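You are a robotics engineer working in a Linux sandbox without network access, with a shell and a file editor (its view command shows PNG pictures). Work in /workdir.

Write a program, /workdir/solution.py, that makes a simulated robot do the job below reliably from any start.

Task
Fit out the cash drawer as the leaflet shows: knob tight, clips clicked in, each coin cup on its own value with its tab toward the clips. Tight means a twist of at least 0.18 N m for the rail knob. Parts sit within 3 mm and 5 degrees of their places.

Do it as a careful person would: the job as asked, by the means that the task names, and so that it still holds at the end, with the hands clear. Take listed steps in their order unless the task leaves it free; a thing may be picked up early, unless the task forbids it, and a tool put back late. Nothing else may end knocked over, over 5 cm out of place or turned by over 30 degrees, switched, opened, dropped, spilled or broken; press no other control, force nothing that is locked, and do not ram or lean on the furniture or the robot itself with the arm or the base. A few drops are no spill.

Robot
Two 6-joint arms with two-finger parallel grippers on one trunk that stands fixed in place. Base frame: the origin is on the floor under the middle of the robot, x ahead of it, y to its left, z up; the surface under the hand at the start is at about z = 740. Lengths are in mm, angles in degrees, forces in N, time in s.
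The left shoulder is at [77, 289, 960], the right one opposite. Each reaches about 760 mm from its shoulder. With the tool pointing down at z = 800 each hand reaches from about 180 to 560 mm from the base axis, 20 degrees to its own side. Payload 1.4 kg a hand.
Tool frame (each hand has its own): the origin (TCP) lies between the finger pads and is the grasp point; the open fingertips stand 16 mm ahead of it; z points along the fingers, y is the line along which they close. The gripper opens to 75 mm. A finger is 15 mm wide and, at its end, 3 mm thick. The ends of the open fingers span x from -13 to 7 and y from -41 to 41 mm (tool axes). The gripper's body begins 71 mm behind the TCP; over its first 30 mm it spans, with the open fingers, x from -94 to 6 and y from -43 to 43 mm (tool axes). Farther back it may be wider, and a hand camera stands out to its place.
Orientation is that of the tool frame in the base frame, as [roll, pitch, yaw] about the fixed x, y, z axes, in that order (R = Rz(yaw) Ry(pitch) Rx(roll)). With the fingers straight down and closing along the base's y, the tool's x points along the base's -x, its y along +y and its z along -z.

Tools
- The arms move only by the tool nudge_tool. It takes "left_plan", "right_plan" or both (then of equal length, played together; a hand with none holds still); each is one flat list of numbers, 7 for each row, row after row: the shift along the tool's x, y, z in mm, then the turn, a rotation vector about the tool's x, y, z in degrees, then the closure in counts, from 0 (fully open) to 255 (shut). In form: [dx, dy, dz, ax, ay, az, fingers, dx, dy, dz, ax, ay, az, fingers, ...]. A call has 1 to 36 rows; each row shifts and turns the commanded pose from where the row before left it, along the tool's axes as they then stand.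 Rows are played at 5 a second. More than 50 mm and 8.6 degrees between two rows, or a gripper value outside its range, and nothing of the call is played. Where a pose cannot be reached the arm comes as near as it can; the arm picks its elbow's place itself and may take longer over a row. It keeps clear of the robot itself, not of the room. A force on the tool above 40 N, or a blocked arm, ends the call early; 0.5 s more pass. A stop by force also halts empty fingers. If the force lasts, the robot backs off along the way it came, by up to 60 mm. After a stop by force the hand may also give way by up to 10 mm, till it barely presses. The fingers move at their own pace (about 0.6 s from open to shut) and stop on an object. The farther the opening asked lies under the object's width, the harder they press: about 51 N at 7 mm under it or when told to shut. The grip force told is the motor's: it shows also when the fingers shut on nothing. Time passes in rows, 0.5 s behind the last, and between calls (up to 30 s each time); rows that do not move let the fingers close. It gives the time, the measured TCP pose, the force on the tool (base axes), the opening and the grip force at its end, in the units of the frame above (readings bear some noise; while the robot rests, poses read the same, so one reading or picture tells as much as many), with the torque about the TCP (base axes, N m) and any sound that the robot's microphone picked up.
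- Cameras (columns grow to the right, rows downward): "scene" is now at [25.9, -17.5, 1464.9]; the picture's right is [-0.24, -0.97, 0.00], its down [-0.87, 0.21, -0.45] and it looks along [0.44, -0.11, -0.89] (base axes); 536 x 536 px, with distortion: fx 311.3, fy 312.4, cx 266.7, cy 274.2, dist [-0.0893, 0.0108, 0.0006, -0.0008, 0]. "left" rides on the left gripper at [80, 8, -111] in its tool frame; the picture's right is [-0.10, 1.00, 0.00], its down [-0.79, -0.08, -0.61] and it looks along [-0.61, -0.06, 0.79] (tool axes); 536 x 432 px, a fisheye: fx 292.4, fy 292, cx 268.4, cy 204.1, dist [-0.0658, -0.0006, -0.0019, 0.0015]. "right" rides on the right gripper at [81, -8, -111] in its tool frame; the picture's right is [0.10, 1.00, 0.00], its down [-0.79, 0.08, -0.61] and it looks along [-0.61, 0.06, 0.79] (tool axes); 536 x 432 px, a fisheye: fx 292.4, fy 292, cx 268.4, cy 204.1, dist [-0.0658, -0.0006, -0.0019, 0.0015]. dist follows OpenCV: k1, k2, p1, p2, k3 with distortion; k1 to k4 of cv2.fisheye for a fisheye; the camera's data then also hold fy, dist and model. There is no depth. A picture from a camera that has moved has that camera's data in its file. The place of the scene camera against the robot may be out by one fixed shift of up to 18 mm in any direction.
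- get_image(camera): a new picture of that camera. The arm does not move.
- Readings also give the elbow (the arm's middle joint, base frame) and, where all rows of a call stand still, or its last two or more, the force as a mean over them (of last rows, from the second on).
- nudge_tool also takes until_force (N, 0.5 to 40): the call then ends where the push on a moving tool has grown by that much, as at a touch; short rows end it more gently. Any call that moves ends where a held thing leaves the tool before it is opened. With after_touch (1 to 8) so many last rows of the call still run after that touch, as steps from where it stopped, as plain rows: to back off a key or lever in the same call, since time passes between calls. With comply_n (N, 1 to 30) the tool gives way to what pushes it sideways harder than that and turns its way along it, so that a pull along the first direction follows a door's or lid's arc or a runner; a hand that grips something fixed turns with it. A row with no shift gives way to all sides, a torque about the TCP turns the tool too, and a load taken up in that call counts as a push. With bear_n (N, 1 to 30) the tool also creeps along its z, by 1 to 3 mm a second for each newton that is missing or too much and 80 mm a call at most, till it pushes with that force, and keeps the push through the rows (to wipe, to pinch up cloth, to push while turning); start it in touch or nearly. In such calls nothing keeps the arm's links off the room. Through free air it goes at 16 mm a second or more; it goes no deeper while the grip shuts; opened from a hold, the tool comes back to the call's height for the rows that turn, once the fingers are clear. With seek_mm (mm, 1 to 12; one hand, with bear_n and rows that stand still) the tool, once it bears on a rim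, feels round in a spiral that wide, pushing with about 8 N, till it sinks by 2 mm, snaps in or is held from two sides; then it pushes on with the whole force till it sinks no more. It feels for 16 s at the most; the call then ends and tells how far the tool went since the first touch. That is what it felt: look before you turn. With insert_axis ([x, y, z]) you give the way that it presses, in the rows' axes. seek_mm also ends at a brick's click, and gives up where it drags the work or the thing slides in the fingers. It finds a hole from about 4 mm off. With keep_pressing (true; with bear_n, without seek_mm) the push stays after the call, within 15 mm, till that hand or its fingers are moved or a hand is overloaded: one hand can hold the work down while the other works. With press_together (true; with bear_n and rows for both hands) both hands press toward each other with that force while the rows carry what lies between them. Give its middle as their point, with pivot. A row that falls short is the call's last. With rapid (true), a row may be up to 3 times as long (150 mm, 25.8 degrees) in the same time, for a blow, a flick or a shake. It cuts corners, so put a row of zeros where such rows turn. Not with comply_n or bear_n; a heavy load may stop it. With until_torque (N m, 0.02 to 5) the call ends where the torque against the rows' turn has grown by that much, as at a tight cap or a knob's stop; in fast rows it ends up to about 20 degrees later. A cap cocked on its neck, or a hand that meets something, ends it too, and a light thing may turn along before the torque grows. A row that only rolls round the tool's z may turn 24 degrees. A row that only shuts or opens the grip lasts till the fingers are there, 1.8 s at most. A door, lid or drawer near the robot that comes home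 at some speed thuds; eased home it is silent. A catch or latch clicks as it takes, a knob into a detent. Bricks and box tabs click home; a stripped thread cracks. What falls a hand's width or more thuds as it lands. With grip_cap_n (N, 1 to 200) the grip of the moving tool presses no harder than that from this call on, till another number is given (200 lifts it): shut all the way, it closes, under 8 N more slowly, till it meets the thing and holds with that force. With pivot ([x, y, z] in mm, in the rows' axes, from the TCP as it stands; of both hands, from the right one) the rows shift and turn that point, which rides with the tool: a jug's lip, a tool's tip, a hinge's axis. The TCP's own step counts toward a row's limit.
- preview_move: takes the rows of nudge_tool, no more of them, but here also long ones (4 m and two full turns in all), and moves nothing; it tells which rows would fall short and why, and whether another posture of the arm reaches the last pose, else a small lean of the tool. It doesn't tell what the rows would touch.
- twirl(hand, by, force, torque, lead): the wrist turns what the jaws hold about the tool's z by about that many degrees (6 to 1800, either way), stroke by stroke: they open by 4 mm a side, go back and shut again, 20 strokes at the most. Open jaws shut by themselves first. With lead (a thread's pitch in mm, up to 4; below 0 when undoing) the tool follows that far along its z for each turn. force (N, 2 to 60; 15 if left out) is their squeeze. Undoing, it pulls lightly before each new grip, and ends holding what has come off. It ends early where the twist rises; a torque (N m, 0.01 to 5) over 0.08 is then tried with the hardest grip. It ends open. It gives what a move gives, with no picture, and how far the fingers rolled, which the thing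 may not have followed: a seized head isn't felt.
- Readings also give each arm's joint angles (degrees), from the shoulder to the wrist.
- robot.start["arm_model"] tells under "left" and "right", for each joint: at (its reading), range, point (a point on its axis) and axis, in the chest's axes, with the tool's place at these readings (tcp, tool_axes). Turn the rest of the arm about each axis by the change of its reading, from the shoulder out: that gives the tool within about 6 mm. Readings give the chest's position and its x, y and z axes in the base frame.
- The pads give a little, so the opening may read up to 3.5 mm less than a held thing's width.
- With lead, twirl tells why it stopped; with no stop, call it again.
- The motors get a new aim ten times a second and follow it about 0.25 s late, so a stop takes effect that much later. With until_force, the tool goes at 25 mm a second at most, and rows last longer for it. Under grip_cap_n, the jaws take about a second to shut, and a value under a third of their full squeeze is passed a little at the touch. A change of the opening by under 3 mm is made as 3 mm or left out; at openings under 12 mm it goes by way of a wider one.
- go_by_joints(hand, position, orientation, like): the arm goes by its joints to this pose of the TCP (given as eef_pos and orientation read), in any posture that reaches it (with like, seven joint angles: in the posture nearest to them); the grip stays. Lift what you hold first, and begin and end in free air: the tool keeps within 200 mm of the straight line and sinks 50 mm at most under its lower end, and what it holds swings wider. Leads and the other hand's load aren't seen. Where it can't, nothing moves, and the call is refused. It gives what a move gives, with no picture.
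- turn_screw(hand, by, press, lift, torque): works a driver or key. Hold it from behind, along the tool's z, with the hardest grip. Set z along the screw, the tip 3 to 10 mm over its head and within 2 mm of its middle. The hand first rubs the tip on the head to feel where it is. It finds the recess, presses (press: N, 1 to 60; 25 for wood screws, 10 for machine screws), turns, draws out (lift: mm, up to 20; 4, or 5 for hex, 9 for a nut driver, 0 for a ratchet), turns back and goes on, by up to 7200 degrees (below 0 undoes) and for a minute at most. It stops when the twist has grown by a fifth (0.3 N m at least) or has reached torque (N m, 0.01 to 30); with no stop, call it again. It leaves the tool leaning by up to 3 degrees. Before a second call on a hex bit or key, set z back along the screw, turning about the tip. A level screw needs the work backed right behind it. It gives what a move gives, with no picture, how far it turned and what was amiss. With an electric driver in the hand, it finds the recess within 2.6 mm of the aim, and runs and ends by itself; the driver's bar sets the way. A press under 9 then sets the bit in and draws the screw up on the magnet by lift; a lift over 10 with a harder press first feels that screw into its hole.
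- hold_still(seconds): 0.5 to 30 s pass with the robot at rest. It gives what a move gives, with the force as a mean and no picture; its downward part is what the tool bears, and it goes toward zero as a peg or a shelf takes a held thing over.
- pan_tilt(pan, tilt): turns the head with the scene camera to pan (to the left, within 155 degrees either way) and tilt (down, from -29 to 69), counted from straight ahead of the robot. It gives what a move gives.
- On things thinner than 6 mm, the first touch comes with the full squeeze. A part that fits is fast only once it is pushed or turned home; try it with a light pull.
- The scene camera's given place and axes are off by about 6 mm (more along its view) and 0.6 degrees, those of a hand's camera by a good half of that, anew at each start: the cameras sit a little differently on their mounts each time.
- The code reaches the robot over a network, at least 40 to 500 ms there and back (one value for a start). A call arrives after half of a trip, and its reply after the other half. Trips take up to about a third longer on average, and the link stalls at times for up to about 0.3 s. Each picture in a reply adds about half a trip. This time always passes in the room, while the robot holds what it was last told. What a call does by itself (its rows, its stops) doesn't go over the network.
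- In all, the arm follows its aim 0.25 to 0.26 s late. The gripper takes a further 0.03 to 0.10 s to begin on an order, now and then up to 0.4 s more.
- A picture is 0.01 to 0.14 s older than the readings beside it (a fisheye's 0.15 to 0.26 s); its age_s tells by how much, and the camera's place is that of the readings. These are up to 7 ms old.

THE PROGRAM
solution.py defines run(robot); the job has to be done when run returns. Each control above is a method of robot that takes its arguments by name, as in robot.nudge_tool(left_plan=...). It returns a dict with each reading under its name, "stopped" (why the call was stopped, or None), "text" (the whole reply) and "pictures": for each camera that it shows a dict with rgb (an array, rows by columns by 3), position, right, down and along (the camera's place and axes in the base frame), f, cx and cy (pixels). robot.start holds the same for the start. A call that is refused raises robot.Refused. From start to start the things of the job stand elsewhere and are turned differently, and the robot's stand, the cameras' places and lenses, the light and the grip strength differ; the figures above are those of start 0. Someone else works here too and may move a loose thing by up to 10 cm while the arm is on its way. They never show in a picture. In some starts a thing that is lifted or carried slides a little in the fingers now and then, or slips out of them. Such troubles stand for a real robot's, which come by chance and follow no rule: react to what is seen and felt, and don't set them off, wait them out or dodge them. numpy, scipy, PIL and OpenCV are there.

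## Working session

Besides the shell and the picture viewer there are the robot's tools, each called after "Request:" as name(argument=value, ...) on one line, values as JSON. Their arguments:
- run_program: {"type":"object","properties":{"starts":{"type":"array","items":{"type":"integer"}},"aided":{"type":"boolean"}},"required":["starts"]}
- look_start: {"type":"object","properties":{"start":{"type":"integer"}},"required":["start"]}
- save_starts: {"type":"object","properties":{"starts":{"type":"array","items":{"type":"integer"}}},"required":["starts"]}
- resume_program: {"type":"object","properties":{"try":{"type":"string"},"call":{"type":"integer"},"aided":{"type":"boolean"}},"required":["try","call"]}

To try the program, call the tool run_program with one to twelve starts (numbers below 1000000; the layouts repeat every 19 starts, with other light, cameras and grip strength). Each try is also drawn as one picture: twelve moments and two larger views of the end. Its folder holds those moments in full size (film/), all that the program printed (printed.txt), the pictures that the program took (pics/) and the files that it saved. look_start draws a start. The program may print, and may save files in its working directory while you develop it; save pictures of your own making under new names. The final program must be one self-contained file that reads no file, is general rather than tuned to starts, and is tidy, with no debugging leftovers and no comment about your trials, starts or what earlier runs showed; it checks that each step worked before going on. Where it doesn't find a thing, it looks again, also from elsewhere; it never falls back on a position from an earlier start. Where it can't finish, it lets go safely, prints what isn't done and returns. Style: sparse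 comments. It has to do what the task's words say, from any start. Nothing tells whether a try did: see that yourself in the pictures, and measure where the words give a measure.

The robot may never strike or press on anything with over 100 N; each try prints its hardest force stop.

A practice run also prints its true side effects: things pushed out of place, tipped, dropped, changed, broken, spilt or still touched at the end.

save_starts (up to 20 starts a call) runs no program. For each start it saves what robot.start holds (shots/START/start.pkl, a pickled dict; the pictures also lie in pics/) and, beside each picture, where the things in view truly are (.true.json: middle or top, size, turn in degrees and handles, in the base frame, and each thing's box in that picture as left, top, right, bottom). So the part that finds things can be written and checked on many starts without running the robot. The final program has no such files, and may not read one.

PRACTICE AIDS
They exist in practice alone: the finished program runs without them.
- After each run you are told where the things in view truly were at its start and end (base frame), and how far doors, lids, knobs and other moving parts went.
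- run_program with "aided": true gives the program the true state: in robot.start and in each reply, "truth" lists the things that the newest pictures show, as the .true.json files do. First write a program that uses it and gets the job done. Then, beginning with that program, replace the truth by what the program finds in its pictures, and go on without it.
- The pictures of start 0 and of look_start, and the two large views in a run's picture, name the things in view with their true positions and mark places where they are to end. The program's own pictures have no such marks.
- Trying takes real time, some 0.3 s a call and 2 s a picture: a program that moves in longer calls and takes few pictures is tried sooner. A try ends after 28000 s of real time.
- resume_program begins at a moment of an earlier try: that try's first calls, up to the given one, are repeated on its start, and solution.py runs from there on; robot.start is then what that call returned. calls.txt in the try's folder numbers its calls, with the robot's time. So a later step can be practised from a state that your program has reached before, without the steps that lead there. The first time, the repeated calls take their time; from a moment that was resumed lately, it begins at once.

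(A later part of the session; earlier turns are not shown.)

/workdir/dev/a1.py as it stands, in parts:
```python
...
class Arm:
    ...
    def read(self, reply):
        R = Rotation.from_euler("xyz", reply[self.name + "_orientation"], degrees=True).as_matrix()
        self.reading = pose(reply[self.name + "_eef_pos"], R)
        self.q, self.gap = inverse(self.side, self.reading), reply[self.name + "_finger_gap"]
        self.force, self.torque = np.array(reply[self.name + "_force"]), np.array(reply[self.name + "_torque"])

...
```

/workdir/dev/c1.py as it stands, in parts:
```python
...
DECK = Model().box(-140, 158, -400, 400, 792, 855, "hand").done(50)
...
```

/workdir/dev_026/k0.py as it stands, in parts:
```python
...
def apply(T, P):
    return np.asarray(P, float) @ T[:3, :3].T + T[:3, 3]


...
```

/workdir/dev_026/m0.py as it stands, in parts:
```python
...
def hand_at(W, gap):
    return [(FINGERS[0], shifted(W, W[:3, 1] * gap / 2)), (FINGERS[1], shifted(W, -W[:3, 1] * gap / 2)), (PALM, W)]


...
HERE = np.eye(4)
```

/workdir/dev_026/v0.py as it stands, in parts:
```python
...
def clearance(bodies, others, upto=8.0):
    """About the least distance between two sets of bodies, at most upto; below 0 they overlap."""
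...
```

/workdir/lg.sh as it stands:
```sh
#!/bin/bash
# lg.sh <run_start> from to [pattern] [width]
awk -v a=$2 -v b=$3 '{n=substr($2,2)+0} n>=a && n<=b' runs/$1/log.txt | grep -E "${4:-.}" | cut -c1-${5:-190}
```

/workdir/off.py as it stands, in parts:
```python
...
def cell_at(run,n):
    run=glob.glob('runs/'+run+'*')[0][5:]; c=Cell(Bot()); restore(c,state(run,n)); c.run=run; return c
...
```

View /workdir/v/a.png

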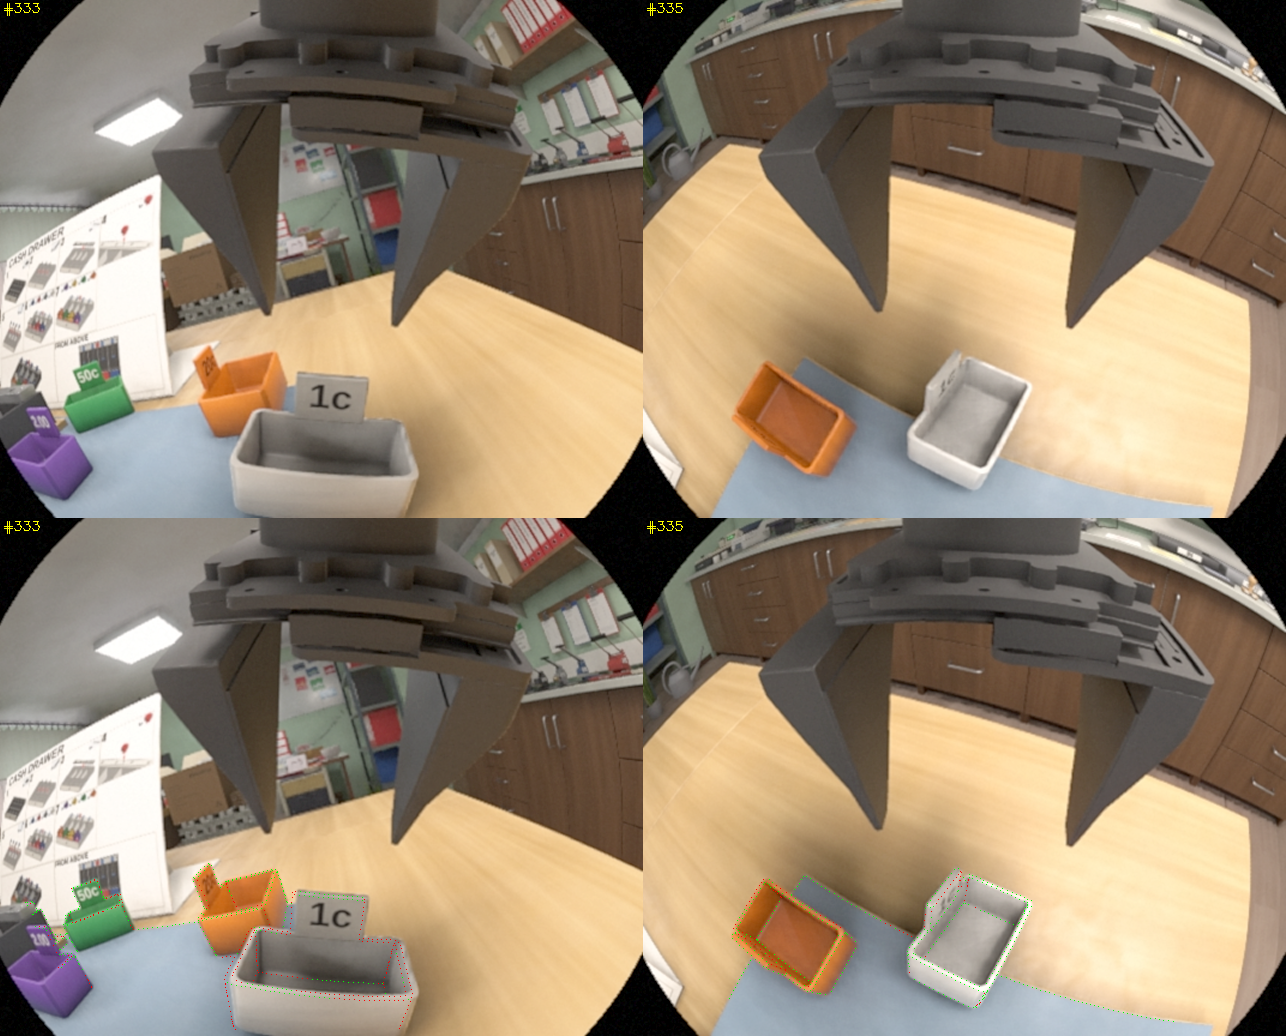

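```bash
cd /workdir && ./lg.sh 027_start16 262 305 "PLAN|go|held|SLID|closed|take|TROUBLE|STOP" 170; echo ...; ./lg.sh 027_start16 345 360 "PLAN|go|held|SLID|closed|take|TROUBLE|STOP" 200
```

```text
390 #262 go 27.0 [0. 0. 0. 0.] is [ 0.2 -0.1 27.5] F [-0.4 -1.2  0.9] M [0.3 0.8 0.1] gap 31.2
391 #263 go 19.0 [0. 0. 0. 0.] is [ 0.5 -0.5 18.3] F [ 0.5 -1.6  2.6] M [ 0.3  0.3 -0.1] gap 31.2
392 #264 go 3.7 [-4. -0. -0. -0.] is [-0.6  1.7  2.6] F [ 0.8 -0.7  3.5] M [ 0.  -1.1 -0.3] gap 31.2
393 #265 go -1.5 [-2.3  0.8 -0.  -0. ] is [-0.8  1.4  1.8] F [ 2.5 -1.   9.3] M [-1.8 -3.3  1. ] gap 31.2
396 #268 PLAN green cup <right c0.70 tilt10 tip[-0.8 33.7 16.1] y[-0. -1. -0.] gap18> -> <right c1.48 tilt8 tip[-0.8 33.7 16.1] y[ 0. -1.  0.] gap18> goal[-103.4   37.5  
400 #270 take 0.7524301471110921 1.1593486781945268 2
405 #273 closed 2.2 2.5
412 #275 held <0.84 sup0.62 n373 col0.98 bl0.13 sh0.90 [-102.5   33.5   68.8] r[-0.4 -0.1 -0. ]> change [-0.2 -0.2  0.5] [-0.4  0.1 -0. ]
414 #276 go 53.0 [2. 0. 0. 0.] is [ 1.1 -1.4 55.9] F [-0.3  2.2  0.8] M [-0.6 -0.1  0.1] gap 2.0
414 #277 held <0.83 sup0.61 n373 col0.98 bl0.13 sh0.90 [-102.8   32.6   60.9] r[-0.1 -0.1  0.1]> change [-0.  -0.1  0.1] [-0.1  0.1  0. ]
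415 #278 go 46.0 [2. 0. 0. 0.] is [ 3.4 -0.  46.9] F [-0.1 -0.2  1.6] M [ 0.   0.3 -0.1] gap 2.0
416 #279 go 36.0 [2. 0. 0. 0.] is [ 2.8  0.6 36.1] F [-0.3 -0.3  1.9] M [-0.3 -0.4 -0.2] gap 2.0
417 #280 go 27.0 [0. 0. 0. 0.] is [ 0.2 -0.1 26.9] F [-0.5 -1.7  0.8] M [-0.2 -0.1  0.2] gap 2.0
418 #281 go 19.0 [0. 0. 0. 0.] is [ 0.5  0.1 19.3] F [ 0.4 -0.4  1.5] M [-0.3  0.3  0.1] gap 2.0
419 #282 go 3.7 [-4.  0.  0.  0.] is [ 0.3  0.1 17.6] F [ 0.8 -0.2  2.2] M [-0.1  0.  -0.1] gap 2.0
420 #283 go 2.7 [-4.  0.  0.  0.] is [ 0.1  0.5 16.6] F [1.6 0.1 1.3] M [-0.7  0.2  0.5] gap 2.0
421 #284 go 3.7 [-4.  -0.8  0.   0. ] is [ 0.3 -0.4 18.6] F [-0.3 -0.8  2.4] M [-0.7  0.3  0.1] gap 2.0
422 #285 go 2.7 [-4.  -0.8  0.   0. ] is [ 0.3 -0.3 16.5] F [ 0.2 -1.9  1.2] M [0.1 0.  0.2] gap 2.0
424 #286 go 3.7 [-4.  -1.6  0.   0. ] is [ 0.9 -1.  16.9] F [ 0.3 -0.5  1.9] M [-0.7 -0.1 -0.3] gap 2.0
424 #287 go 2.7 [-4.  -1.6  0.   0. ] is [ 0.8 -0.5 16.3] F [ 0.2 -0.2  2.4] M [-0.4 -0.2 -0.1] gap 2.0
426 #288 go 3.7 [-4.   0.7  0.   0. ] is [ 0.3  1.3 16.7] F [1.7 2.3 1. ] M [-0.1  0.  -0.1] gap 2.0
427 #289 go 2.7 [-4.   0.7  0.   0. ] is [ 0.2  1.2 16.6] F [1.6 0.7 0.7] M [-0.2  0.1 -0.2] gap 2.0
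428 #290 go 3.7 [-4.  -2.1  0.   0. ] is [ 0.9 -0.9 18.4] F [0.2 0.4 1.6] M [-0.4  0.3 -0.1] gap 2.0
429 #291 go 2.7 [-4.  -2.1  0.   0. ] is [ 1.3 -0.9 16.6] F [-0.3  0.7  2.5] M [-0.2  0.6 -0.2] gap 2.0
430 #292 go 3.7 [-4. -3.  0.  0.] is [ 1.4 -2.  18.1] F [-0.2 -0.4  1.2] M [-0.4  0.2 -0.1] gap 2.0
431 #293 go 2.7 [-4. -3.  0.  0.] is [ 1.3 -2.2 16.6] F [-0.2 -0.6  1.4] M [-0.6 -0.3 -0.1] gap 2.0
433 #294 go 3.7 [-4.   1.3  0.   0. ] is [ 0.4  0.2 18. ] F [-0.4 -0.3  1.7] M [-0.2  0.2 -0.1] gap 2.0
434 #295 go 2.7 [-4.   1.3  0.   0. ] is [ 0.2  0.2 15.8] F [-1.6 -2.6  1.1] M [-0.5 -0.1  0.2] gap 2.0
435 #296 go 3.7 [-4.   2.6  0.   0. ] is [ 0.   2.2 17.2] F [0.9 0.7 2.4] M [0.  0.4 0.4] gap 2.0
436 #297 go 2.7 [-4.   2.6  0.   0. ] is [ 0.1  2.1 16. ] F [ 1.5 -0.5  2.5] M [-0.3  0.1  0.3] gap 2.0
437 #298 go 12.2 [-4.   2.6  0.   0. ] is [-0.   1.9 23.3] F [ 1.5 -0.3 -2.6] M [ 0.6 -0.3  0.4] gap 2.0
437 #299 held <0.72 sup0.53 n354 col0.98 bl0.20 sh0.89 [-104.3   37.1   27.3] r[ 1.3 -0.6 -0. ]> change [-0.2  0.4 -0.4] [ 0.6 -0.1 -0.1]
439 #300 go 3.7 [-4.   3.5  0.   0. ] is [ 0.3  4.  17. ] F [ 1.1 -0.5  2. ] M [-0.6  0.2  0.3] gap 2.0
440 #301 go 2.7 [-4.   3.5  0.   0. ] is [ 0.2  3.9 16.7] F [-0.1 -0.6  1.7] M [-0.5  0.5 -0.2] gap 2.0
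442 #302 go 3.7 [-4.  -3.4  0.   0. ] is [ 1.  -2.  17.7] F [0.5 0.1 1.8] M [0. 0. 0.] gap 2.0
442 #303 go 2.7 [-4.  -3.4  0.   0. ] is [ 1.4 -2.2 16.2] F [-0.1  0.6  2.4] M [-0.3 -0.1 -0.3] gap 2.0
444 #304 go 3.7 [0. 0. 0. 0.] is [ 3.  -0.5 17.1] F [-1.2 -0.1  1.9] M [-0.8 -0.7 -0.4] gap 2.0
445 #305 go 2.7 [0. 0. 0. 0.] is [ 2.8 -1.1 16.4] F [-2.1  0.1  2.2] M [-0.6 -0.6 -0.2] gap 2.0
...
489 #345 go 2.7 [-9.1 -2.   0.   0. ] is [-0.5 -0.6 23.5] F [ 0.  -0.4  2. ] M [-0.4 -0.1  0. ] gap 2.0
491 #346 go 3.7 [-8.2 -1.4  0.   0. ] is [-0.7  0.4 24.8] F [1.1 0.  2. ] M [-0.3  0.   0. ] gap 2.0
492 #347 go 2.7 [-8.2 -1.4  0.   0. ] is [-0.6  0.4 23.7] F [ 2.8 -0.5  1.9] M [-0.4  0.4  0.2] gap 2.0
492 #347 TROUBLE green cup it does not go in
492 #347 PLAN green cup <right c0.00 tilt6 tip[ 0.  33.6 16. ] y[ 0. -1.  0.] gap21> -> <right c1.49 tilt8 tip[ 0.  33.6 16. ] y[ 0. -1.  0.] gap21> goal[-103.4   37.5    4.3] r[0. 0. 0.]
494 #350 held <0.83 sup0.61 n373 col0.98 bl0.14 sh0.90 [-101.5   35.7   68.1] r[-0.9 -0.1  0.6]> change [ 0.1 -0.3  0.5] [-0.5  0.1  0.1]
495 #351 go 53.0 [2. 0. 0. 0.] is [ 2.   0.7 55.8] F [-0.2  0.5  1.7] M [-0.2  0.   0.1] gap 2.0
495 #352 held <0.82 sup0.60 n373 col0.98 bl0.13 sh0.90 [-102.9   35.7   60.8] r[-0.3  0.1  0.6]> change [ 0.1 -0.1  0.2] [-0.2  0.1  0.1]
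497 #353 go 46.0 [2. 0. 0. 0.] is [ 1.9  0.7 47.3] F [0.6 0.1 2.6] M [0.  0.5 0.3] gap 2.0
498 #354 go 36.0 [2. 0. 0. 0.] is [ 1.9 -0.5 35.3] F [-1.   0.   2.4] M [-0.3  0.4  0.5] gap 2.0
499 #355 go 27.0 [0. 0. 0. 0.] is [ 0.8  0.7 26.5] F [0.7 0.3 1.2] M [0.2 0.5 0.4] gap 2.0
500 #356 go 19.0 [0. 0. 0. 0.] is [ 0.8  0.3 19.3] F [ 0.6 -1.   1.5] M [0.  0.5 0.2] gap 2.0
500 #357 go 3.7 [-4.  0.  0.  0.] is [ 1.  -0.  18.3] F [ 1.  -1.2  1.3] M [0.1 0.6 0. ] gap 2.0
501 #358 go 2.7 [-4.  0.  0.  0.] is [ 0.5  0.2 17.5] F [ 1.1 -0.2  1.3] M [0.  0.8 0.1] gap 2.0
503 #359 go 3.7 [-4.  -0.9  0.   0. ] is [ 0.6 -0.5 18.8] F [ 0.1 -2.8  0.9] M [0.  0.4 0.3] gap 2.0
504 #360 go 2.7 [-4.  -0.9  0.   0. ] is [ 0.6  0.2 17.7] F [ 2.  -1.3  2.5] M [0.2 0.  0.3] gap 2.0
```

```bash
cd /workdir && ls runs/027_start16 | head; grep -n "station" runs/027_start16/log.txt | head -2; sed -n '280,284p' runs/027_start16/calls.txt | cut -c1-600; cat dev/dbg.py; cat dev/k0.py
```

```text
calls.txt
film
film.png
log.txt
pics
printed.txt
solution.py
state
1:9 #4 station [334.7 -49.4 754.4] 0.515603329276436
280 417.2 s nudge_tool
281 418.0 s nudge_tool
282 418.9 s nudge_tool
283 419.7 s nudge_tool
284 421.2 s nudge_tool


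import os, pickle, traceback
np.set_printoptions(precision=1, suppress=True, linewidth=200)
CLOCK = {"t": 0.0, "n": 0}


def log(*items):
    print("%.0f #%d" % (CLOCK["t"], CLOCK["n"]), *items, file=open("log.txt", "a"))


def brief(T):
    return "%s r%s" % (T[:3, 3], rotvec(T[:3, :3]))


Sighting.__str__ = lambda s: "<%.2f sup%.2f n%d col%.2f bl%.2f sh%.2f %s>" % (s.score, s.fit.support, s.fit.seen, s.colour, s.blotchy, s.share, brief(s.T))
Hold.__str__ = lambda h: "<%s c%.2f tilt%.0f tip%s y%s gap%.0f>" % (h.arm.name, h.cost, np.degrees(np.arccos(-h.W[2, 2])), apply(inv(h.T) @ h.W, (0, 0, 16)), (inv(h.T) @ h.W)[:3, 1], h.gap)
Leg.__str__ = lambda l: "%s -> %s %s%s%s" % (l.take, l.put, "ROUGH " * bool(l.take.rough), "PASS " * (l.meeting is not None), "goal" if l.final else "STOP") + brief(l.put.T)
_call, _look = Cell.call, Arm.look


def state_of(cell):
    return dict(things=[(t.T, t.sure, t.done, t.fast) for t in cell.things], leaflet=[T for _, T in cell.fixed[2:]], trunk=cell.trunk and cell.trunk[1],
                scene_pose=getattr(cell, "scene_pose", None), scene_gain=cell.scene_gain,
                arms=[({k: v for k, v in vars(a).items() if k not in ("cell", "posture", "held")}, a.posture and dict(vars(a.posture)),
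                       a.held and cell.things.index(a.held)) for a in cell.arms])


def restore(cell, s):
    for t, v in zip(cell.things, s["things"]):
        t.T, t.sure, t.done, t.fast = (*v, False)[:4]
    cell.fixed += [(LEAFLET, T) for T in s["leaflet"]]
    cell.trunk, cell.scene_pose, cell.scene_gain = (TRUNK, s["trunk"]), s["scene_pose"], s["scene_gain"]
    for a, (v, p, h) in zip(cell.arms, s["arms"]):
        vars(a).update(v)
        a.posture = Posture(a.side, HERE)
        vars(a.posture).update(p)
        a.held = None if h is None else cell.things[h]


def call(cell, name, **arguments):
    os.makedirs("state", exist_ok=True)
    pickle.dump(state_of(cell), open("state/%d.pkl" % CLOCK["n"], "wb"))
    reply = _call(cell, name, **arguments)
    CLOCK["t"], CLOCK["n"] = reply.get("time_s", CLOCK["t"]), CLOCK["n"] + 1
    cell.reply = reply
    for line in reply["text"].split("\n"):
        if "sound" in line or "heard" in line:
            log("SOUND", line)
    return reply


Cell.call = call


def resumed(cell):
    if cell.robot.start["time_s"] == 0:
        return False
    folder, n = open("/workdir/resume.txt").read().split()
    restore(cell, pickle.load(open("/workdir/runs/%s/state/%s.pkl" % (folder, n), "rb")))
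    CLOCK["n"] = int(n)
    for a in cell.arms:
        a.read(cell.robot.start)
    return True


_init = Cell.__init__


def init(cell, robot):
    if robot.start["time_s"] > 0:
        robot.start["pictures"] = pickle.load(open("/workdir/shots/0/start.pkl", "rb"))["pictures"]
    _init(cell, robot)


Cell.__init__ = init


def truth(cell, word):
    o = inv(cell.trunk[1])[:3, 3]
    o = np.array([round((o[0] - 25 + 4) / 50) * 50 + 25, round((o[1] - 10) / 50) * 50 + 10, 754])
    return [(np.array(t["centre"]) - o, {k: v for k, v in t.items() if k not in ("centre", "name", "box", "size")}) for t in cell.reply.get("truth", []) if word in t["name"]]
import functools
import math
import time
import numpy as np
import cv2
from scipy.optimize import linprog, nnls
from scipy.spatial.transform import Rotation

X, Y, Z = np.eye(3)
DOWN = np.diag([-1.0, 1.0, -1.0])


def rot(v):
    return cv2.Rodrigues(np.radians(np.asarray(v, float)))[0]


def rotvec(R):
    return Rotation.from_matrix(R).as_rotvec(degrees=True)


def rx(a):
    c, s = math.cos(math.radians(a)), math.sin(math.radians(a))
    return np.array([[1, 0, 0], [0, c, -s], [0, s, c]])


def ry(a):
    c, s = math.cos(math.radians(a)), math.sin(math.radians(a))
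    return np.array([[c, 0, s], [0, 1, 0], [-s, 0, c]])


def rz(a):
    c, s = math.cos(math.radians(a)), math.sin(math.radians(a))
    return np.array([[c, -s, 0], [s, c, 0], [0, 0, 1]])


def pose(p=(0, 0, 0), R=None):
    T = np.eye(4)
    T[:3, 3] = p
    if R is not None:
        T[:3, :3] = R
    return T


def inv(T):
    return pose(-T[:3, :3].T @ T[:3, 3], T[:3, :3].T)


def apply(T, P):
    return np.asarray(P, float) @ T[:3, :3].T + T[:3, 3]


def shifted(T, d):
    T = T.copy()
    T[..., :3, 3] += d
    return T


def unit(v):
    return np.asarray(v, float) / np.linalg.norm(v)


def wrap(a):
    return (a + 180.0) % 360.0 - 180.0


def heading(v):
    return math.degrees(math.atan2(v[1], v[0]))


def gap_between(A, B):
    c = (np.trace(A[:3, :3].T @ B[:3, :3]) - 1) / 2
    return float(np.linalg.norm(A[:3, 3] - B[:3, 3])), math.degrees(math.acos(max(-1, min(1, c))))


def blend(A, B, t):
    return pose(A[:3, 3] + t * (B[:3, 3] - A[:3, 3]), A[:3, :3] @ rot(t * rotvec(A[:3, :3].T @ B[:3, :3])))


def hand_down(yaw=0.0, pitch=0.0, roll=0.0):
    """Fingers down; the camera looks toward yaw, and pitch swings the fingertips that way."""
    return rz(yaw) @ ry(-pitch) @ rx(roll) @ DOWN


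UPPER, FORE, FORE_RISE, WRIST = 264.0, 245.0, 60.0, 74.0
TCP_FROM_WRIST = np.array([44.0, 0.0, 166.3])
LOW = np.array([-140.0, -88, 2, -88, -88, -118])
HIGH = np.array([140.0, 118, 175, 88, 88, 118])


def forward(side, q):
    """q: base yaw, shoulder, elbow, wrist pitch, wrist yaw, roll, alike for both arms."""
    R0 = rz(q[0])
    p = np.array([60.0, 300.0 * side, 960.0]) + R0 @ (20 * X + ry(q[1]) @ (UPPER * Z))
    p = p + R0 @ ry(q[1] + q[2] - 90) @ np.array([FORE, 0, FORE_RISE])
    R = R0 @ ry(q[1] + q[2] + q[3] - 180)
    p = p - R @ (WRIST * Z)
    R = R @ rx(q[4]) @ rz(q[5]) @ DOWN
    return pose(p + R @ TCP_FROM_WRIST, R)


def inverse(side, T):
    """Joint angles for one tool pose or an array of them; NaN where the arm is too short."""
    R = T[..., :3, :3]
    w = T[..., :3, 3] - R @ TCP_FROM_WRIST - (60.0, 300.0 * side, 960.0)
    yaw = np.arctan2(w[..., 1], w[..., 0])
    c, s = np.cos(yaw)[..., None], np.sin(yaw)[..., None]
    ahead, across = c * R[..., 0, :] + s * R[..., 1, :], c * R[..., 1, :] - s * R[..., 0, :]
    lean = np.arctan2(-ahead[..., 2], -R[..., 2, 2])
    sway, roll = np.arcsin(np.clip(across[..., 2], -1, 1)), np.arctan2(-across[..., 0], across[..., 1])
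    r, h = np.hypot(w[..., 0], w[..., 1]) - 20 + WRIST * np.sin(lean), w[..., 2] + WRIST * np.cos(lean)
    fore = math.hypot(FORE, FORE_RISE)
    c = (r * r + h * h - UPPER ** 2 - fore ** 2) / (2 * UPPER * fore)
    bend = np.arccos(np.where(np.abs(c) < 1, c, np.nan))
    shoulder = np.arctan2(r, h) - np.arctan2(fore * np.sin(bend), UPPER + fore * np.cos(bend))
    elbow = bend + math.atan2(FORE_RISE, FORE)
    return wrap(np.degrees(np.stack([yaw, shoulder, elbow, lean + np.pi - shoulder - elbow, sway, roll], -1)))


def slack(q):
    """Degrees left to the nearest joint limit or to the stretched elbow; below 0 is out of reach."""
    least = np.minimum(np.minimum(q - LOW, HIGH - q).min(-1), (q[..., 2] - 23) / 2)
    return np.where(np.isnan(least), -99.0, least)
```

```bash
cd /workdir && cat off.py; cat > q1.py <<'E'
exec(open('off.py').read())
for n in (283,284,293,305,347,345,346):
    c=cell_at('027_start16',n)
    a=c.arms[1]
    B=a.reading
    P=np.vstack([apply(T,m.corners) for m,T in hand_at(B,2)])
    print(n,B[:3,3],np.round(a.q), 'aim',a.aim[:3,3],'clear',[round(clearance([b],[(DECK,HERE)],60),1) for b in hand_at(B,2)], 'trunk', round(clearance(hand_at(a.W,2),[c.trunk],60),1))
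print(B.round(2))
E
python q1.py; cat dev/g0.py
```

```text
# offline cell from a saved state
exec(open('show.py').read().split("if __name__")[0])
for _f in ['dev/a1.py','dev/c1.py']+sorted(glob.glob('dev/s?.py'))+['dev/dbg.py']: exec(compile(open(_f).read(),_f,'exec'))
np.set_printoptions(precision=2,suppress=True,linewidth=200)
def log(*a): print(*a)
class Bot:
    start=pickle.load(open('shots/0/start.pkl','rb'))
def cell_at(run,n):
    run=glob.glob('runs/'+run+'*')[0][5:]; c=Cell(Bot()); restore(c,state(run,n)); c.run=run; return c
def view_at(c,n):
    v=shot(c.run,n,None); balance(v,c.seen(None,c.arms['right' in picture(c.run,n)]),np.ones(3)); return v
283 [217.7  32.8 813.3] [ 67.  28. 109.  45.   8. 112.] aim [212.63  33.49 793.99] clear [18.1, 18.6, 27.7] trunk 16.7
284 [217.9  31.8 815.4] [ 67.  27. 109.  45.   8. 112.] aim [212.65  32.68 794.98] clear [19.6, 19.5, 29.7] trunk 16.8
293 [219.   30.1 813.3] [ 67.  27. 109.  44.   8. 112.] aim [212.62  30.54 791.26] clear [18.6, 19.0, 27.5] trunk 16.8
305 [220.8  31.2 813.1] [ 67.  28. 108.  46.   8. 113.] aim [216.8   33.46 791.32] clear [20.2, 21.1, 29.2] trunk 17.4
347 [216.8  32.4 820.6] [ 68.  27. 108.  47.   7. 112.] aim [208.48  32.09 791.31] clear [19.8, 20.0, 34.3] trunk 16.9
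345 [216.8  31.4 820.5] [ 68.  27. 108.  46.   7. 112.] aim [207.59  31.51 791.3 ] clear [19.7, 19.9, 34.1] trunk 16.8
346 [216.7  32.3 821.8] [ 68.  27. 108.  47.   7. 112.] aim [208.49  32.07 792.31] clear [19.7, 19.9, 35.5] trunk 18.2
[[  0.99  -0.01  -0.12 216.7 ]
 [ -0.01  -1.     0.03  32.3 ]
 [ -0.12  -0.02  -0.99 821.8 ]
 [  0.     0.     0.     1.  ]]


def pinches(kind):
    """Where two fingers can take a part: point, closing axis, width, depths of the tips past the point, cost."""
    if kind == "divider":
        yield from (((x, 0, 19.5), Y, 3.9, (3, -7), abs(x) / 40) for x in (0, 25, -25, 50, -50))
        yield from (((x, 0, 19.5), Z, 39, (0.9,), 1.0) for x in (0, 48, -48))
    elif kind == "rail":
        yield from (((x, 0, 5), Y, 27.8, (3.5, 1.7, 0), abs(x) / 25) for x in range(-90, 91, 15))
        for a in (4, -4, 8, -8, 12, -12):
            yield from (((x, 0, 5), rx(a) @ Y, 28.8, (1, -1), 1 + abs(a) / 4 + abs(x) / 25) for x in range(-45, 46, 15))
    elif kind == "knob":
        yield from (((0, 0, 19.5), rz(a) @ X, 26, (6, 3), 0.0) for a in range(0, 180, 15))
        yield from (((0, 0, 4.5), rz(a) @ X, 15.6, (3.5,), 0.7) for a in range(0, 180, 30))
        yield (0, 0, 12.9), Z, 25.8, (4,), 1.0
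    elif kind == "clip":
        yield (0, 0, 9), Y, 16.9, (6, 3.5, 1), 0.0
        yield from (((-78.3, 0, -40), ry(a) @ X, 9.9, (6, 2, -1), 1.0) for a in range(0, 180, 15))
        yield (-78.3, 0, -40), Y, 20.8, (3, 0.5), 1.6
        yield (0, 0, 4.7), Z, 25.4, (4, 0.5), 1.2
        yield from (((-26.1 - 52.2 * t, 0, 10.3 - 50.3 * t), unit((-50.3, 0, 52.2)), 1.9, (7.4,), 2.4) for t in (0.3, 0.55, 0.75))
    else:
        yield from (((21.4, y, 43), X, 3.5, (8, 4), abs(y) / 30) for y in (0, 7, -7))
        yield (21.4, 0, 42), Y, 31.6, (7, 3), 0.5
        yield from (((x, y, 22), Y, 2.5, (6, 1), 0.5) for x in (0, 7, -7) for y in (33.7, -33.7))
        yield from (((-21.6, y, 22), X, 2.5, (6, 1), 0.5) for y in (0, 16, -16))
        yield from (((0, y, 17), X, 45.6, (5,), 0.6) for y in (0, 24, -24))
        yield from (((x, y, 14.75), Z, 29.5, (5,), 1.0) for x, y in ((-19, 0), (0, 31), (0, -31)))


@functools.cache
def grasps_of(kind):
    """Poses of the hand in a part's frame, with their widths and costs: each pinch from every side and both ways round."""
    rows = []
    for point, axis, width, depths, cost in pinches(kind):
        first = unit(np.cross(axis, Y if abs(axis[1]) < 0.9 else X))
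        for angle in np.arange(0, 360, 7.5):
            z = rot(axis * angle) @ first
            for y in (axis, -axis):
                R = np.c_[np.cross(y, z), y, z]
                rows += [(pose(point + z * (depth - 16), R), width, cost + 0.3 * k) for k, depth in enumerate(depths)]
    return [np.array(column) for column in zip(*rows)]


def rough_grasps(thing):
    """Grasps that only bring a lump of a small part between the pads, however the hand stands to its faces."""
    lumps = [(KNOB.hulls[0], 40, 0)] * (thing.part is KNOB)
    if thing.part is CLIP:
        lumps = [(np.vstack(CLIP.hulls[::2]), 40, 0), (CLIP.hulls[1], 40, 0)]
        lumps += [(np.array([(-26.1 - 52.2 * u, y, 10.3 - 50.3 * u) for u in (t - 0.1, t + 0.1) for y in (6, -6)]), 8, 1.9)
                  for t in (0.15, 0.35, 0.6)]
    turns = np.array([hand_down(yaw, tilt) @ rz(spin) for tilt in range(4, 53, 6) for yaw in range(0, 360, 15 if tilt > 12 else 45)
                      for spin in range(0, 360, 10)])
    turns = turns[np.abs(turns[:, 2, 1]) < 0.55]
    slant, turns = np.abs(turns[:, 2, 1]), thing.T[:3, :3].T @ turns
    columns = [[np.zeros((0, 4, 4))], [[]], [[]]]
    for lump, widest, wire in lumps:
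        local = lump @ turns
        middle, width = (local.min(1) + local.max(1)) / 2, np.ptp(local[..., 1], axis=1)
        for depth in (4, 0):
            for off in (0,) if wire else (0, 3, -3):
                G = np.tile(HERE, (len(turns), 1, 1))
                G[:, :3, :3], G[:, :3, 3] = turns, (turns @ (middle + (off, 0, depth - 16))[..., None])[..., 0]
                for column, value in zip(columns, (G, width + wire, 3 + 2 * slant + abs(off) / 6 - depth / 8 + wire / 3)):
                    column.append(value[width < widest])
    return [np.concatenate(column) for column in columns]


class Hold:
    """One grasp G at one pose T of the part, with the opening and the way by which the fingers come and go."""

    def __init__(self, arm, index, G, width, T, cost, gap=None, way=Z, rough=False):
        self.arm, self.index, self.G, self.width, self.T, self.W = arm, index, G, width, T, T @ G
        self.cost, self.gap, self.way, self.rough = cost, gap or min(75.0, width + 16), way, rough


def strain(arm, W, press=0.0, steepest=62.0, rise=30.0):
    """Cost of hand poses for an arm that also has to rise from them and press below them; inf if it can't."""
    cost = np.full(W.shape[:-2], np.inf)
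    tilt = np.degrees(np.arccos(np.clip(-W[..., 2, 2], -1, 1)))
    fit = tilt < steepest
    joints = [arm.posture.joints(shifted(W[fit], Z * up)) for up in dict.fromkeys((0, -press, rise))]
    least = np.min([slack(q) for q in joints], 0)
    cost[fit] = np.where(least > 2.5, (tilt[fit] / steepest) ** 2 * 1.5 + 1.5 * np.maximum(0, 1 - least / 12)
                         + np.abs(joints[0][:, 5]) / 300, np.inf)
    return cost


def room(model, T, W, width, others):
    """Cost, opening and way for fingers that are to reach W beside these bodies, or None."""
    own = [(model, T)]
    if clearance(hand_at(W, width + 1.6), own, 1) < 0.1 or clearance(hand_at(W, width), others, 1) < 0.6:
        return None
    plumb = Z - W[:3, 1] * W[2, 1]
    ways = [unit(plumb), -W[:3, 2]] if plumb @ -W[:3, 2] > 0.3 else [-W[:3, 2]]
    found = []
    for spare in (16, 9):
        gap = min(75.0, max(width + spare, 13.0))
        free = clearance(hand_at(W, gap), others, 5)
        for way in ways if free > 0.6 else ():
            least = 5.0
            for back in (0, 7, 16, 28, 45):
                hand = hand_at(shifted(W, way * back), gap)
                least = clearance(hand, own + others if back else own, least)
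                if least < 1.2:
                    break
            else:
                found.append((0.12 * (5 - free) + 0.3 * (5 - least) + 0.02 * (16 - spare), gap, way))
                break
        if found and found[0][0] < 0.3:
            break
    return min(found, key=lambda f: f[0], default=None)


def apart(part, take, put):
    """How near the fingers of two hands come while one takes the part from the other; below 0 they collide."""
    least = 30.0
    for first, second in ((0, 0), (0, 15), (15, 0), (0, 40), (40, 0)):
        one = hand_at(take.G @ pose((0, 0, -first)), take.width + 12 * (second == 0))
        two = hand_at(put.G @ pose((0, 0, -second)), put.width + 16 * (first == 0))
        least = clearance(one, two, least)
        if least < 5 or clearance(one[2:], two[2:], 20) < 20 or clearance(one[:2] + two[:2], [(part.model, HERE)], 1) < -1:
            return -1.0
    return least


PLACES = np.array([(x, s * y, 0.0) for x in range(-135, 136, 18) for y in range(190, 407, 18) for s in (1, -1)])
MEETINGS = np.array([pose((x, y, z), rz(yaw) @ rx(roll) @ ry(dip)) for dip in range(30, 151, 15) for yaw in range(-40, 41, 20)
                     for roll in range(-40, 41, 20) for x in (320, 390) for y in (0, 70, -70) for z in (900, 960)])


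class Leg:
    """A thing's way from one hold to the next: to its goal or only to a stop, by one hand or passed on at a meeting."""

    def __init__(self, take, put, final, meeting=None):
        self.take, self.put, self.final, self.meeting = take, put, final, meeting


class Planner:
    """Finds how a thing gets from where it is to one of some goal poses, each with a fee."""

    def __init__(self, cell, thing, goals, fees=0.0, shunned=()):
        self.cell, self.arms, self.thing, self.part = cell, cell.arms, thing, thing.part
        self.goals, self.fees, self.others, self.rooms = goals, fees, cell.standing(thing), {}
        self.rise, self.press = {"divider": (50, 8), "knob": (20, 8), "clip": (20, 22)}.get(self.part.kind, (30, 6))
        self.relief = Relief([body for body in self.others if body[0].radius < 200 or body[0] in (BOARD, DRAWER)])
        self.G, self.width, self.base = grasps_of(self.part.kind)
        self.exact = np.arange(len(self.G))
        self.firm = np.flatnonzero(self.base < (0.95 if self.part in (CLIP, KNOB) else 99))
        self.rough = self.add(*rough_grasps(thing))
        here = thing.T @ self.G
        for W in shunned:
            near = np.linalg.norm(here[:, :3, 3] - W[:3, 3], axis=1) < 12
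            self.base = self.base + 1.5 * (near & (np.einsum("nij,ij->n", here[:, :3, :3], W[:3, :3]) > 2.7))

    def add(self, G, width, base):
        self.G, self.width, self.base = (np.concatenate(pair) for pair in zip((self.G, self.width, self.base), (G, width, base)))
        return np.arange(len(self.G) - len(G), len(self.G))

    def strains(self, poses, among, press=0.0):
        """By arm, grasp and pose; inf also where the fingers plainly stick in the ground."""
        W = np.array(poses)[None] @ self.G[among][:, None]
        rise = self.rise if poses is self.goals or self.thing.at_home else 6
        costs = np.array([strain(arm, W, press, rise=rise) for arm in self.arms])
        g, k = np.nonzero(np.isfinite(costs).any(0))
        tips = np.array([(x, s, z) for z, x0, x1, _ in FINGER[:3] for x in (x0, x1) for s in (1, -1)])
        tips = tips * np.stack([1 + 0 * g, self.width[among][g] / 2 + 7, 1 + 0 * g], -1)[:, None]
        P = np.einsum("nij,nkj->nki", W[g, k, :3, :3], tips) + W[g, k, None, :3, 3]
        stuck = (self.relief.at(P, True) > P[..., 2]).any(1)
        costs[:, g[stuck], k[stuck]] = np.inf
        return costs

    def hold(self, a, index, T, cost):
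        G, width, key = self.G[index], self.width[index], (index, T.tobytes())
        if key not in self.rooms:
            self.rooms[key] = room(self.part.model, T, T @ G, width, self.others)
        if self.rooms[key]:
            extra, gap, way = self.rooms[key]
            return Hold(self.arms[a], index, G, width, T, cost + extra, gap, way, index >= len(self.exact))

    def holds(self, poses, among, press=0.0, fees=0.0, most=120):
        """Holds that work at any of these poses, cheapest first; one for each arm and grasp."""
        if not len(poses):
            return []
        costs = self.strains(poses, among, press) + self.base[among, None] + fees
        found, known = {}, len(self.rooms)
        for flat in np.argsort(costs, axis=None):
            a, g, k = np.unravel_index(flat, costs.shape)
            if np.isinf(costs[a, g, k]) or len(found) >= most or len(self.rooms) - known > 4000:
                break
            if (a, g) not in found and (hold := self.hold(a, among[g], poses[k], costs[a, g, k])):
                found[a, g] = hold
        return sorted(found.values(), key=lambda h: h.cost)

    def carry(self):
        """The best leg by which one hand takes the thing straight to a goal."""
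        first = self.strains([self.thing.T], self.firm) + self.base[self.firm, None]
        usable = np.isfinite(first).any((0, 2))
        among, first = self.firm[usable], first[:, usable]
        last = self.strains(self.goals, among, self.press) + self.fees
        total, best, known = first + last, (np.inf, None), len(self.rooms)
        for flat in np.argsort(total, axis=None)[:20000]:
            a, g, k = np.unravel_index(flat, total.shape)
            if total[a, g, k] >= best[0] - 0.1 or len(self.rooms) - known > (250 if best[1] else 1500):
                break
            take = self.hold(a, among[g], self.thing.T, first[a, g, 0])
            put = take and self.hold(a, among[g], self.goals[k], last[a, g, k])
            if put and take.cost + put.cost < best[0]:
                best = take.cost + put.cost, Leg(take, put, True)
        return best[1]

    def meeting(self, take, put):
        """Cost and pose of the thing at which one hand can pass it to the other."""
        left, right = (take.G, put.G)[::take.arm.side]
        across = unit(right[:3, 2] - left[:3, 2])
        ahead = left[:3, 2] + right[:3, 2]
        ahead = unit(ahead if np.linalg.norm(ahead) > 0.05 else left[:3, 0])
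        frame = pose((left[:3, 3] + right[:3, 3]) / 2, np.c_[ahead, across, np.cross(ahead, across)])
        poses = self.cell.trunk[1] @ MEETINGS @ inv(frame)
        wrists = [(poses @ G @ np.r_[-TCP_FROM_WRIST, 1])[:, 1] for G in (left, right)]
        costs = np.where(wrists[0] - wrists[1] > 150, np.abs(MEETINGS[:, 1, 3]) / 300, np.inf)
        for hold in (take, put):
            for back in (0, 50):
                fit = np.isfinite(costs)
                costs[fit] += strain(hold.arm, poses[fit] @ hold.G @ pose((0, 0, -back)), 0, 100, 0) / 2
        for k in np.argsort(costs)[:6]:
            hands = [body for hold in (take, put) for body in hand_at(poses[k] @ hold.G @ pose((0, 0, -20)), 40)]
            if np.isfinite(costs[k]) and clearance(hands + [(self.part.model, poses[k])], self.others, 15) >= 15:
                return costs[k], poses[k]
        return np.inf, None

    def pass_on(self, takes, puts):
        """The best leg that takes the thing with one hand and puts it with the other."""
        pairs = []
        for take in takes:
            for put in puts:
                angle = math.degrees(math.acos(np.clip(take.G[:3, 2] @ put.G[:3, 2], -1, 1)))
                span = np.linalg.norm(apply(take.G, 12 * Z) - apply(put.G, 12 * Z))
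                if take.arm is not put.arm and angle > 50 and span > 12:
                    pairs.append((take.cost + put.cost + ((angle - 100) / 60) ** 2 + 20 / span, take, put))
        best, met = (np.inf, None), 0
        for hope, take, put in sorted(pairs, key=lambda p: p[0])[:1200]:
            if hope >= best[0] - 1.5 or met > (20 if best[1] else 100):
                break
            if (tips := apart(self.part, take, put)) > 0:
                met += 1
                cost, M = self.meeting(take, put)
                if (cost := hope + cost + 0.05 * (30 - tips)) < best[0]:
                    best = cost, Leg(take, put, True, M)
        return best[1]

    def stops(self):
        """Poses in which the thing can be set down on a free part of the mat, with a fee for each."""
        poses, fees = HOMES[RAIL] * (self.part is RAIL), [0] * (self.part is RAIL)
        for rest, fee in self.part.stands:
            P = self.part.model.corners @ rest.T
            low, high, hull = P.min(0), P.max(0), cv2.convexHull(P[:, :2].astype(np.float32))
            foot = np.array([(x, y, low[2]) for x in np.arange(low[0] - 10, high[0] + 14, 5) for y in np.arange(low[1] - 10, high[1] + 14, 5)
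                             if cv2.pointPolygonTest(hull, (x, y), True) > -11])
            for yaw in range(0, 360, 20):
                T = pose(R=rz(yaw)) @ pose(-np.r_[(low + high)[:2] / 2, low[2]])
                free = np.flatnonzero((self.relief.at(PLACES[:, None] + apply(T, foot)) == 0).all(1))
                free = free[::1 + len(free) // 16]
                poses += [shifted(T @ pose(R=rest), p) for p in PLACES[free]]
                fees += [fee] * len(free)
        return poses, np.array(fees)

    def by_way_of(self, takes, stops, fees, onward):
        """The first leg of the best way that sets the thing down, to be taken up anew by one of the onward holds."""
        if not (stops and takes and onward):
            return None
        legs, tipped = [], np.array(stops)[:, 2, :3] @ self.thing.T[2, :3] < 0.8
        for holds in (takes, onward):
            arms = [self.arms.index(h.arm) for h in holds]
            costs = self.strains(stops, np.array([h.index for h in holds]), 3)[arms, np.arange(len(holds))]
            costs += 4 * np.outer([h.rough for h in holds], tipped)
            legs.append((holds, arms, costs, costs + np.array([h.cost for h in holds])[:, None]))
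        fees = fees + np.zeros(len(stops))
        hope, best, known = legs[0][3].min(0) + legs[1][3].min(0) + fees, (np.inf, None), len(self.rooms)
        for k in np.argsort(hope):
            if hope[k] >= best[0] - 0.2 or len(self.rooms) - known > (200 if best[1] else 1200):
                break
            pairs = []
            for holds, arms, costs, totals in legs:
                order = [i for i in np.argsort(totals[:, k])[:12] if np.isfinite(totals[i, k])]
                tried = ((holds[i], self.hold(arms[i], holds[i].index, stops[k], costs[i, k])) for i in order)
                pairs.append(next((pair for pair in tried if pair[1]), None))
            if all(pairs) and (cost := sum(h.cost for pair in pairs for h in pair) + fees[k]) < best[0]:
                best = cost, Leg(*pairs[0], False)
        return best[1]

    def givers(self, puts):
        """Holds from which the other hand is likely to get the thing for one of these."""
        found = []
        for arm in self.arms:
            for put in [put for put in puts if put.arm is not arm][:1]:
                G = self.G[self.exact]
                span = np.linalg.norm((G @ (0, 0, 12, 1))[:, :3] - apply(put.G, 12 * Z), axis=1)
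                for index in np.flatnonzero((span > 60) & (np.abs(G[:, :3, 2] @ put.G[:3, 1]) > 0.99))[::3]:
                    found.append(Hold(arm, index, G[index], self.width[index], HERE, self.base[index] + put.cost + 2.5))
        return found

    def plan(self, arm=None, afresh=False):
        """The next leg, or None. arm is the one that holds the thing, if any; afresh asks for a stop and a new grasp."""
        if arm:
            among = self.add([inv(arm.grip)], [arm.width + 2.5], [0.0])
            takes = [Hold(arm, among[0], self.G[-1], self.width[-1], self.thing.T, 0.0)]
            puts = self.holds(self.goals, among, self.press, self.fees) if not afresh else []
            leg = next((Leg(takes[0], put, True) for put in puts if put.arm is arm), None)
        else:
            leg = self.carry()
        if leg:
            return leg
        takes = takes if arm else self.holds([self.thing.T], self.exact)
        firsts = sorted(takes + ([] if arm else self.holds([self.thing.T], self.rough, most=60)), key=lambda h: h.cost)[:60]
        puts = self.holds(self.goals, self.firm, self.press, self.fees, 60)
        if self.part is CLIP and not afresh:
            leg = self.by_way_of([h for h in takes if self.base[h.index] < 0.95], self.cell.free_sockets(), 0.0, puts)
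        if self.part.kind != "cup" and not afresh:
            leg = leg or self.pass_on(takes, puts)
        if leg:
            return leg
        stops, fees = self.stops()
        return (self.by_way_of(firsts, stops, fees, puts + self.givers(puts))
                or not afresh and self.pass_on(takes, self.holds(self.goals, self.firm, self.press, self.fees, 300))
                or self.by_way_of(firsts, stops, fees, self.holds(stops[:40:4], self.exact, most=200)))
```

```bash
cd /workdir && cat dev/k2.py; grep -h "station" runs/02[3-7]_start*/log.txt | awk '{print $4,$5,$6}' | tr -d '[]' | sort -n | awk '{printf "(%s %s) ", $1,$2}'; ./lg.sh 027_start16 423 530 "PLAN|TROUBLE|STOP|approach" 200
```

```text
class Posture:
    """Kalman filter for where a hand truly is in the station's frame, given its joint readings.

    State: joint offsets (6), sag of the pitch joints (3), shift and turn of the arm's foot (6),
    of the tool (6), and a rest that holds only near the present pose (6)."""

    SPREAD = np.repeat((0.9, 3.0, 0.3, 11.0, 0.8, 1.2, 0.3, 0.7, 0.15), 3)

    def __init__(self, side, station):
        self.side, self.frame, self.foot = side, inv(station), np.array([60.0, 300.0 * side, 960.0])
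        self.state, self.cov, self.last = np.zeros(27), np.diag(self.SPREAD ** 2), None
        self.state[6:9], self.state[13] = (0.3, 0.5, 1.0), -1.0
        self.settle()

    def settle(self):
        self.base, self.tool = self.frame @ twist(self.state[9:15], self.foot), twist(self.state[15:21], np.zeros(3))
        self.from_base, self.from_tool = inv(self.base), inv(self.tool)
        self.rest_turn = rot(self.state[24:27])

    def bend(self, q, T):
        a, b, c = np.radians((q[..., 0], q[..., 1], q[..., 1] + q[..., 2] - 90))
        weight = T[..., :2, 3] - 110 * T[..., :2, 2] - self.foot[:2]
        lever = weight[..., 0] * np.cos(a) + weight[..., 1] * np.sin(a) - 20
        forearm = lever - UPPER * np.sin(b)
        hand = forearm - FORE * np.cos(c) - FORE_RISE * np.sin(c)
        bend = self.state[:6] + 0 * q
        bend[..., 1:4] += self.state[6:9] * np.stack([lever, forearm, hand], -1) / 300
        return bend

    def true(self, q):
        T = self.base @ forward(self.side, q + self.bend(q, forward(self.side, q))) @ self.tool
        return pose(T[:3, 3] + self.state[21:24], self.rest_turn @ T[:3, :3])

    def joints(self, W):
        """Joint readings at which the hand is truly at W, one pose or an array of them."""
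        W = shifted(W, -self.state[21:24])
        W[..., :3, :3] = self.rest_turn.T @ W[..., :3, :3]
        T = self.from_base @ W @ self.from_tool
        q = inverse(self.side, T)
        return q - self.bend(q, T)

    def foresee(self, q):
        """The hand's pose at q, its change with the state, and the root of its covariance."""
        if self.last is not None:
            keep = math.exp(-np.abs(q - self.last).sum() / 60)
            self.state[21:] *= keep
            self.cov[21:] *= keep
            self.cov[:, 21:] *= keep
            self.cov[21:, 21:] += np.diag(self.SPREAD[21:] ** 2 * (1.05 - keep ** 2))
        self.last, state, H = q, self.state, []
        for step in np.vstack([np.eye(27) * 0.01, np.zeros(27)]):
            self.state = state + step
            self.settle()
            H.append(self.true(q))
        W = H.pop()
        self.H = np.array([np.r_[T[:3, 3] - W[:3, 3], rotvec(T[:3, :3] @ W[:3, :3].T)] for T in H]).T / 0.01
        self.root = np.linalg.cholesky(self.H @ self.cov @ self.H.T)
        return W

    def learn(self, z, information):
        """z: the hand's error in units of the root; information: its inverse covariance, the prior's included."""
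        gain = self.cov @ self.H.T @ np.linalg.inv(self.root).T
        self.state = self.state + gain @ z
        self.cov = self.cov - gain @ (np.eye(6) - np.linalg.inv(information)) @ gain.T
        self.settle()

    def doubt(self, shift, turn):
        """Allows for a station that may have slid."""
        self.cov[9:15, 9:15] += np.diag((shift, shift, 0.2, 0.02, 0.02, turn)) ** 2
(317.4 -39.9) (319.1 -131.1) (319.1 -131.2) (320.2 -24.7) (320.2 -24.7) (320.3 -24.7) (334.7 -49.4) (335.1 -49.4) (362.6 -89.4) (371.5 -138.9) (371.5 -138.9) (371.6 -139.1) (371.7 -46.5) (379.4 46.9) (379.4 47.) (412.4 -29.3) (412.6 -29.2) (412.7 -29.2) (414.2 -96.8) (414.2 -97.) (417. -148.8) (417. -148.8) (417. -148.8) (417.5 -148.7) (419.3 -42.7) (419.5 -42.6) (426.9 20.3) (427. 20.3) (427. 20.3) (427.8 71.6) (428. 71.7) (428.1 71.7) (428.8 10.3) (433.3 5.6) (463.1 14.2) (463.3 14.1) (470.6 4.2) (470.6 4.3) (474.7 -34.3) (475. -34.1) (475. -34.1) 587 #432 PLAN green cup <right c0.05 tilt0 tip[21.4 -0.  35. ] y[-1.  0. -0.] gap20> -> <right c0.09 tilt0 tip[21.4 -0.  35. ] y[-1.  0.  0.] gap20> goal[-103.4   37.5    4.3] r[0. 0. 0.]
591 #434 TROUBLE green cup the arm fell short
591 #434 PLAN green cup <right c0.81 tilt0 tip[21.4 -0.  35. ] y[-0.  1. -0.] gap48> -> <right c0.18 tilt0 tip[21.4  0.  35. ] y[0. 1. 0.] gap48> goal[-103.4   37.5    4.3] r[0. 0. 0.]
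595 #436 TROUBLE green cup the arm fell short
595 #436 PLAN green cup <right c1.55 tilt0 tip[21.4 -0.  35. ] y[-1.  0. -0.] gap20> -> <right c0.09 tilt0 tip[21.4 -0.  35. ] y[-1.  0.  0.] gap20> goal[-103.4   37.5    4.3] r[0. 0. 0.]
603 #440 approach 13 [  1.7   2.9 -36.7  -0.4   1.2 -34.2] [-1.2  1.   0.7]
605 #441 TROUBLE green cup the fingers met something
610 #444 PLAN green cup <right c0.78 tilt23 tip[21.4  5.5 39.3] y[-1.  0.  0.] gap20> -> <right c1.02 tilt23 tip[21.4  5.5 39.3] y[-1.  0.  0.] gap20> goal[-103.4   37.5    4.3] r[0. 0. 0.]
617 #447 approach 13 [-0.4  0.7 -0.5 -0.1 -0.1  0.1] [-0.3 -0.7  2.5]
618 #448 approach 0 [ 0.1  0.6 -0.6 -0.1 -0.1 -0. ] [0.1 0.6 2.7]
638 #465 PLAN orange cup <right c0.27 tilt1 tip[21.4 -0.  35. ] y[-1. -0.  0.] gap20> -> <right c0.08 tilt0 tip[21.4 -0.  35. ] y[-1.  0.  0.] gap20> goal[-103.4  112.5    4.3] r[0. 0. 0.]
648 #468 approach 13 [ 1.5 -0.1 -0.6  0.4  0.1  0.4] [0.6 0.3 1.4]
648 #469 approach 0 [  1.7  -0.3 -13.5   0.4   0.1   0.4] [1.  1.1 2. ]
650 #470 TROUBLE orange cup the fingers met something
654 #473 PLAN orange cup <right c0.52 tilt1 tip[21.4 -0.  35. ] y[-0. -1.  0.] gap48> -> <right c0.77 tilt0 tip[21.4  0.  35. ] y[ 0. -1.  0.] gap48> goal[-103.4  112.5    4.3] r[0. 0. 0.]
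659 #476 approach 13 [ -0.4   1.8 -12.7   0.1  -0.7  -0. ] [-0.1 -0.5  2.2]
661 #477 TROUBLE orange cup the fingers met something
662 #479 PLAN orange cup <right c1.77 tilt1 tip[21.4 -0.  35. ] y[-1. -0. -0.] gap20> -> <right c0.08 tilt0 tip[21.4 -0.  35. ] y[-1.  0.  0.] gap20> goal[-103.4  112.5    4.3] r[0. 0. 0.]
670 #482 approach 13 [ 1.5  2.4 -6.4  0.1 -0.4  0.1] [-0.4  0.1  2. ]
671 #483 approach 13 [-0.3 -0.  -5.2  0.1 -0.5 -0.1] [-0.9 -0.9  1.5]
672 #484 approach 13 [ 0.2 -0.  -5.   0.1 -0.4  0.1] [ 1.1 -2.1  0.1]
672 #485 approach 0 [ -0.9   0.3 -11.2  -0.2   0.4   0.1] [-2.   0.6 -0.4]
674 #486 TROUBLE orange cup the fingers met something
678 #489 PLAN orange cup <right c1.52 tilt23 tip[21.4 -5.5 39.3] y[-1.  0. -0.] gap20> -> <right c0.28 tilt22 tip[21.4 -5.5 39.3] y[-1.  0.  0.] gap20> goal[-103.4  112.5    4.3] r[0. 0. 0.]
686 #492 approach 13 [0.4 3.3 1.6 0.4 0.  0.2] [-0.2  1.3  1.7]
687 #493 approach 0 [ 0.3 -0.6 -0.7  0.3 -0.2 -0.4] [-2.9 -0.6  1.5]
712 #510 TROUBLE orange cup it does not go in
712 #510 PLAN orange cup <right c0.00 tilt23 tip[21.  -4.9 40.5] y[-1. -0.  0.] gap22> -> <right c0.30 tilt23 tip[21.  -4.9 40.5] y[-1. -0.  0.] gap22> goal[-103.4  112.5    4.3] r[0. 0. 0.]
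731 #526 TROUBLE orange cup it does not go in
731 #526 PLAN orange cup <right c0.00 tilt24 tip[20.9 -4.9 40.7] y[-1. -0.  0.] gap22> -> <right c0.22 tilt24 tip[20.9 -4.9 40.7] y[-1. -0.  0.] gap22> STOP[  -9. -370.    0.] r[  -0.   -0. -120.]
```

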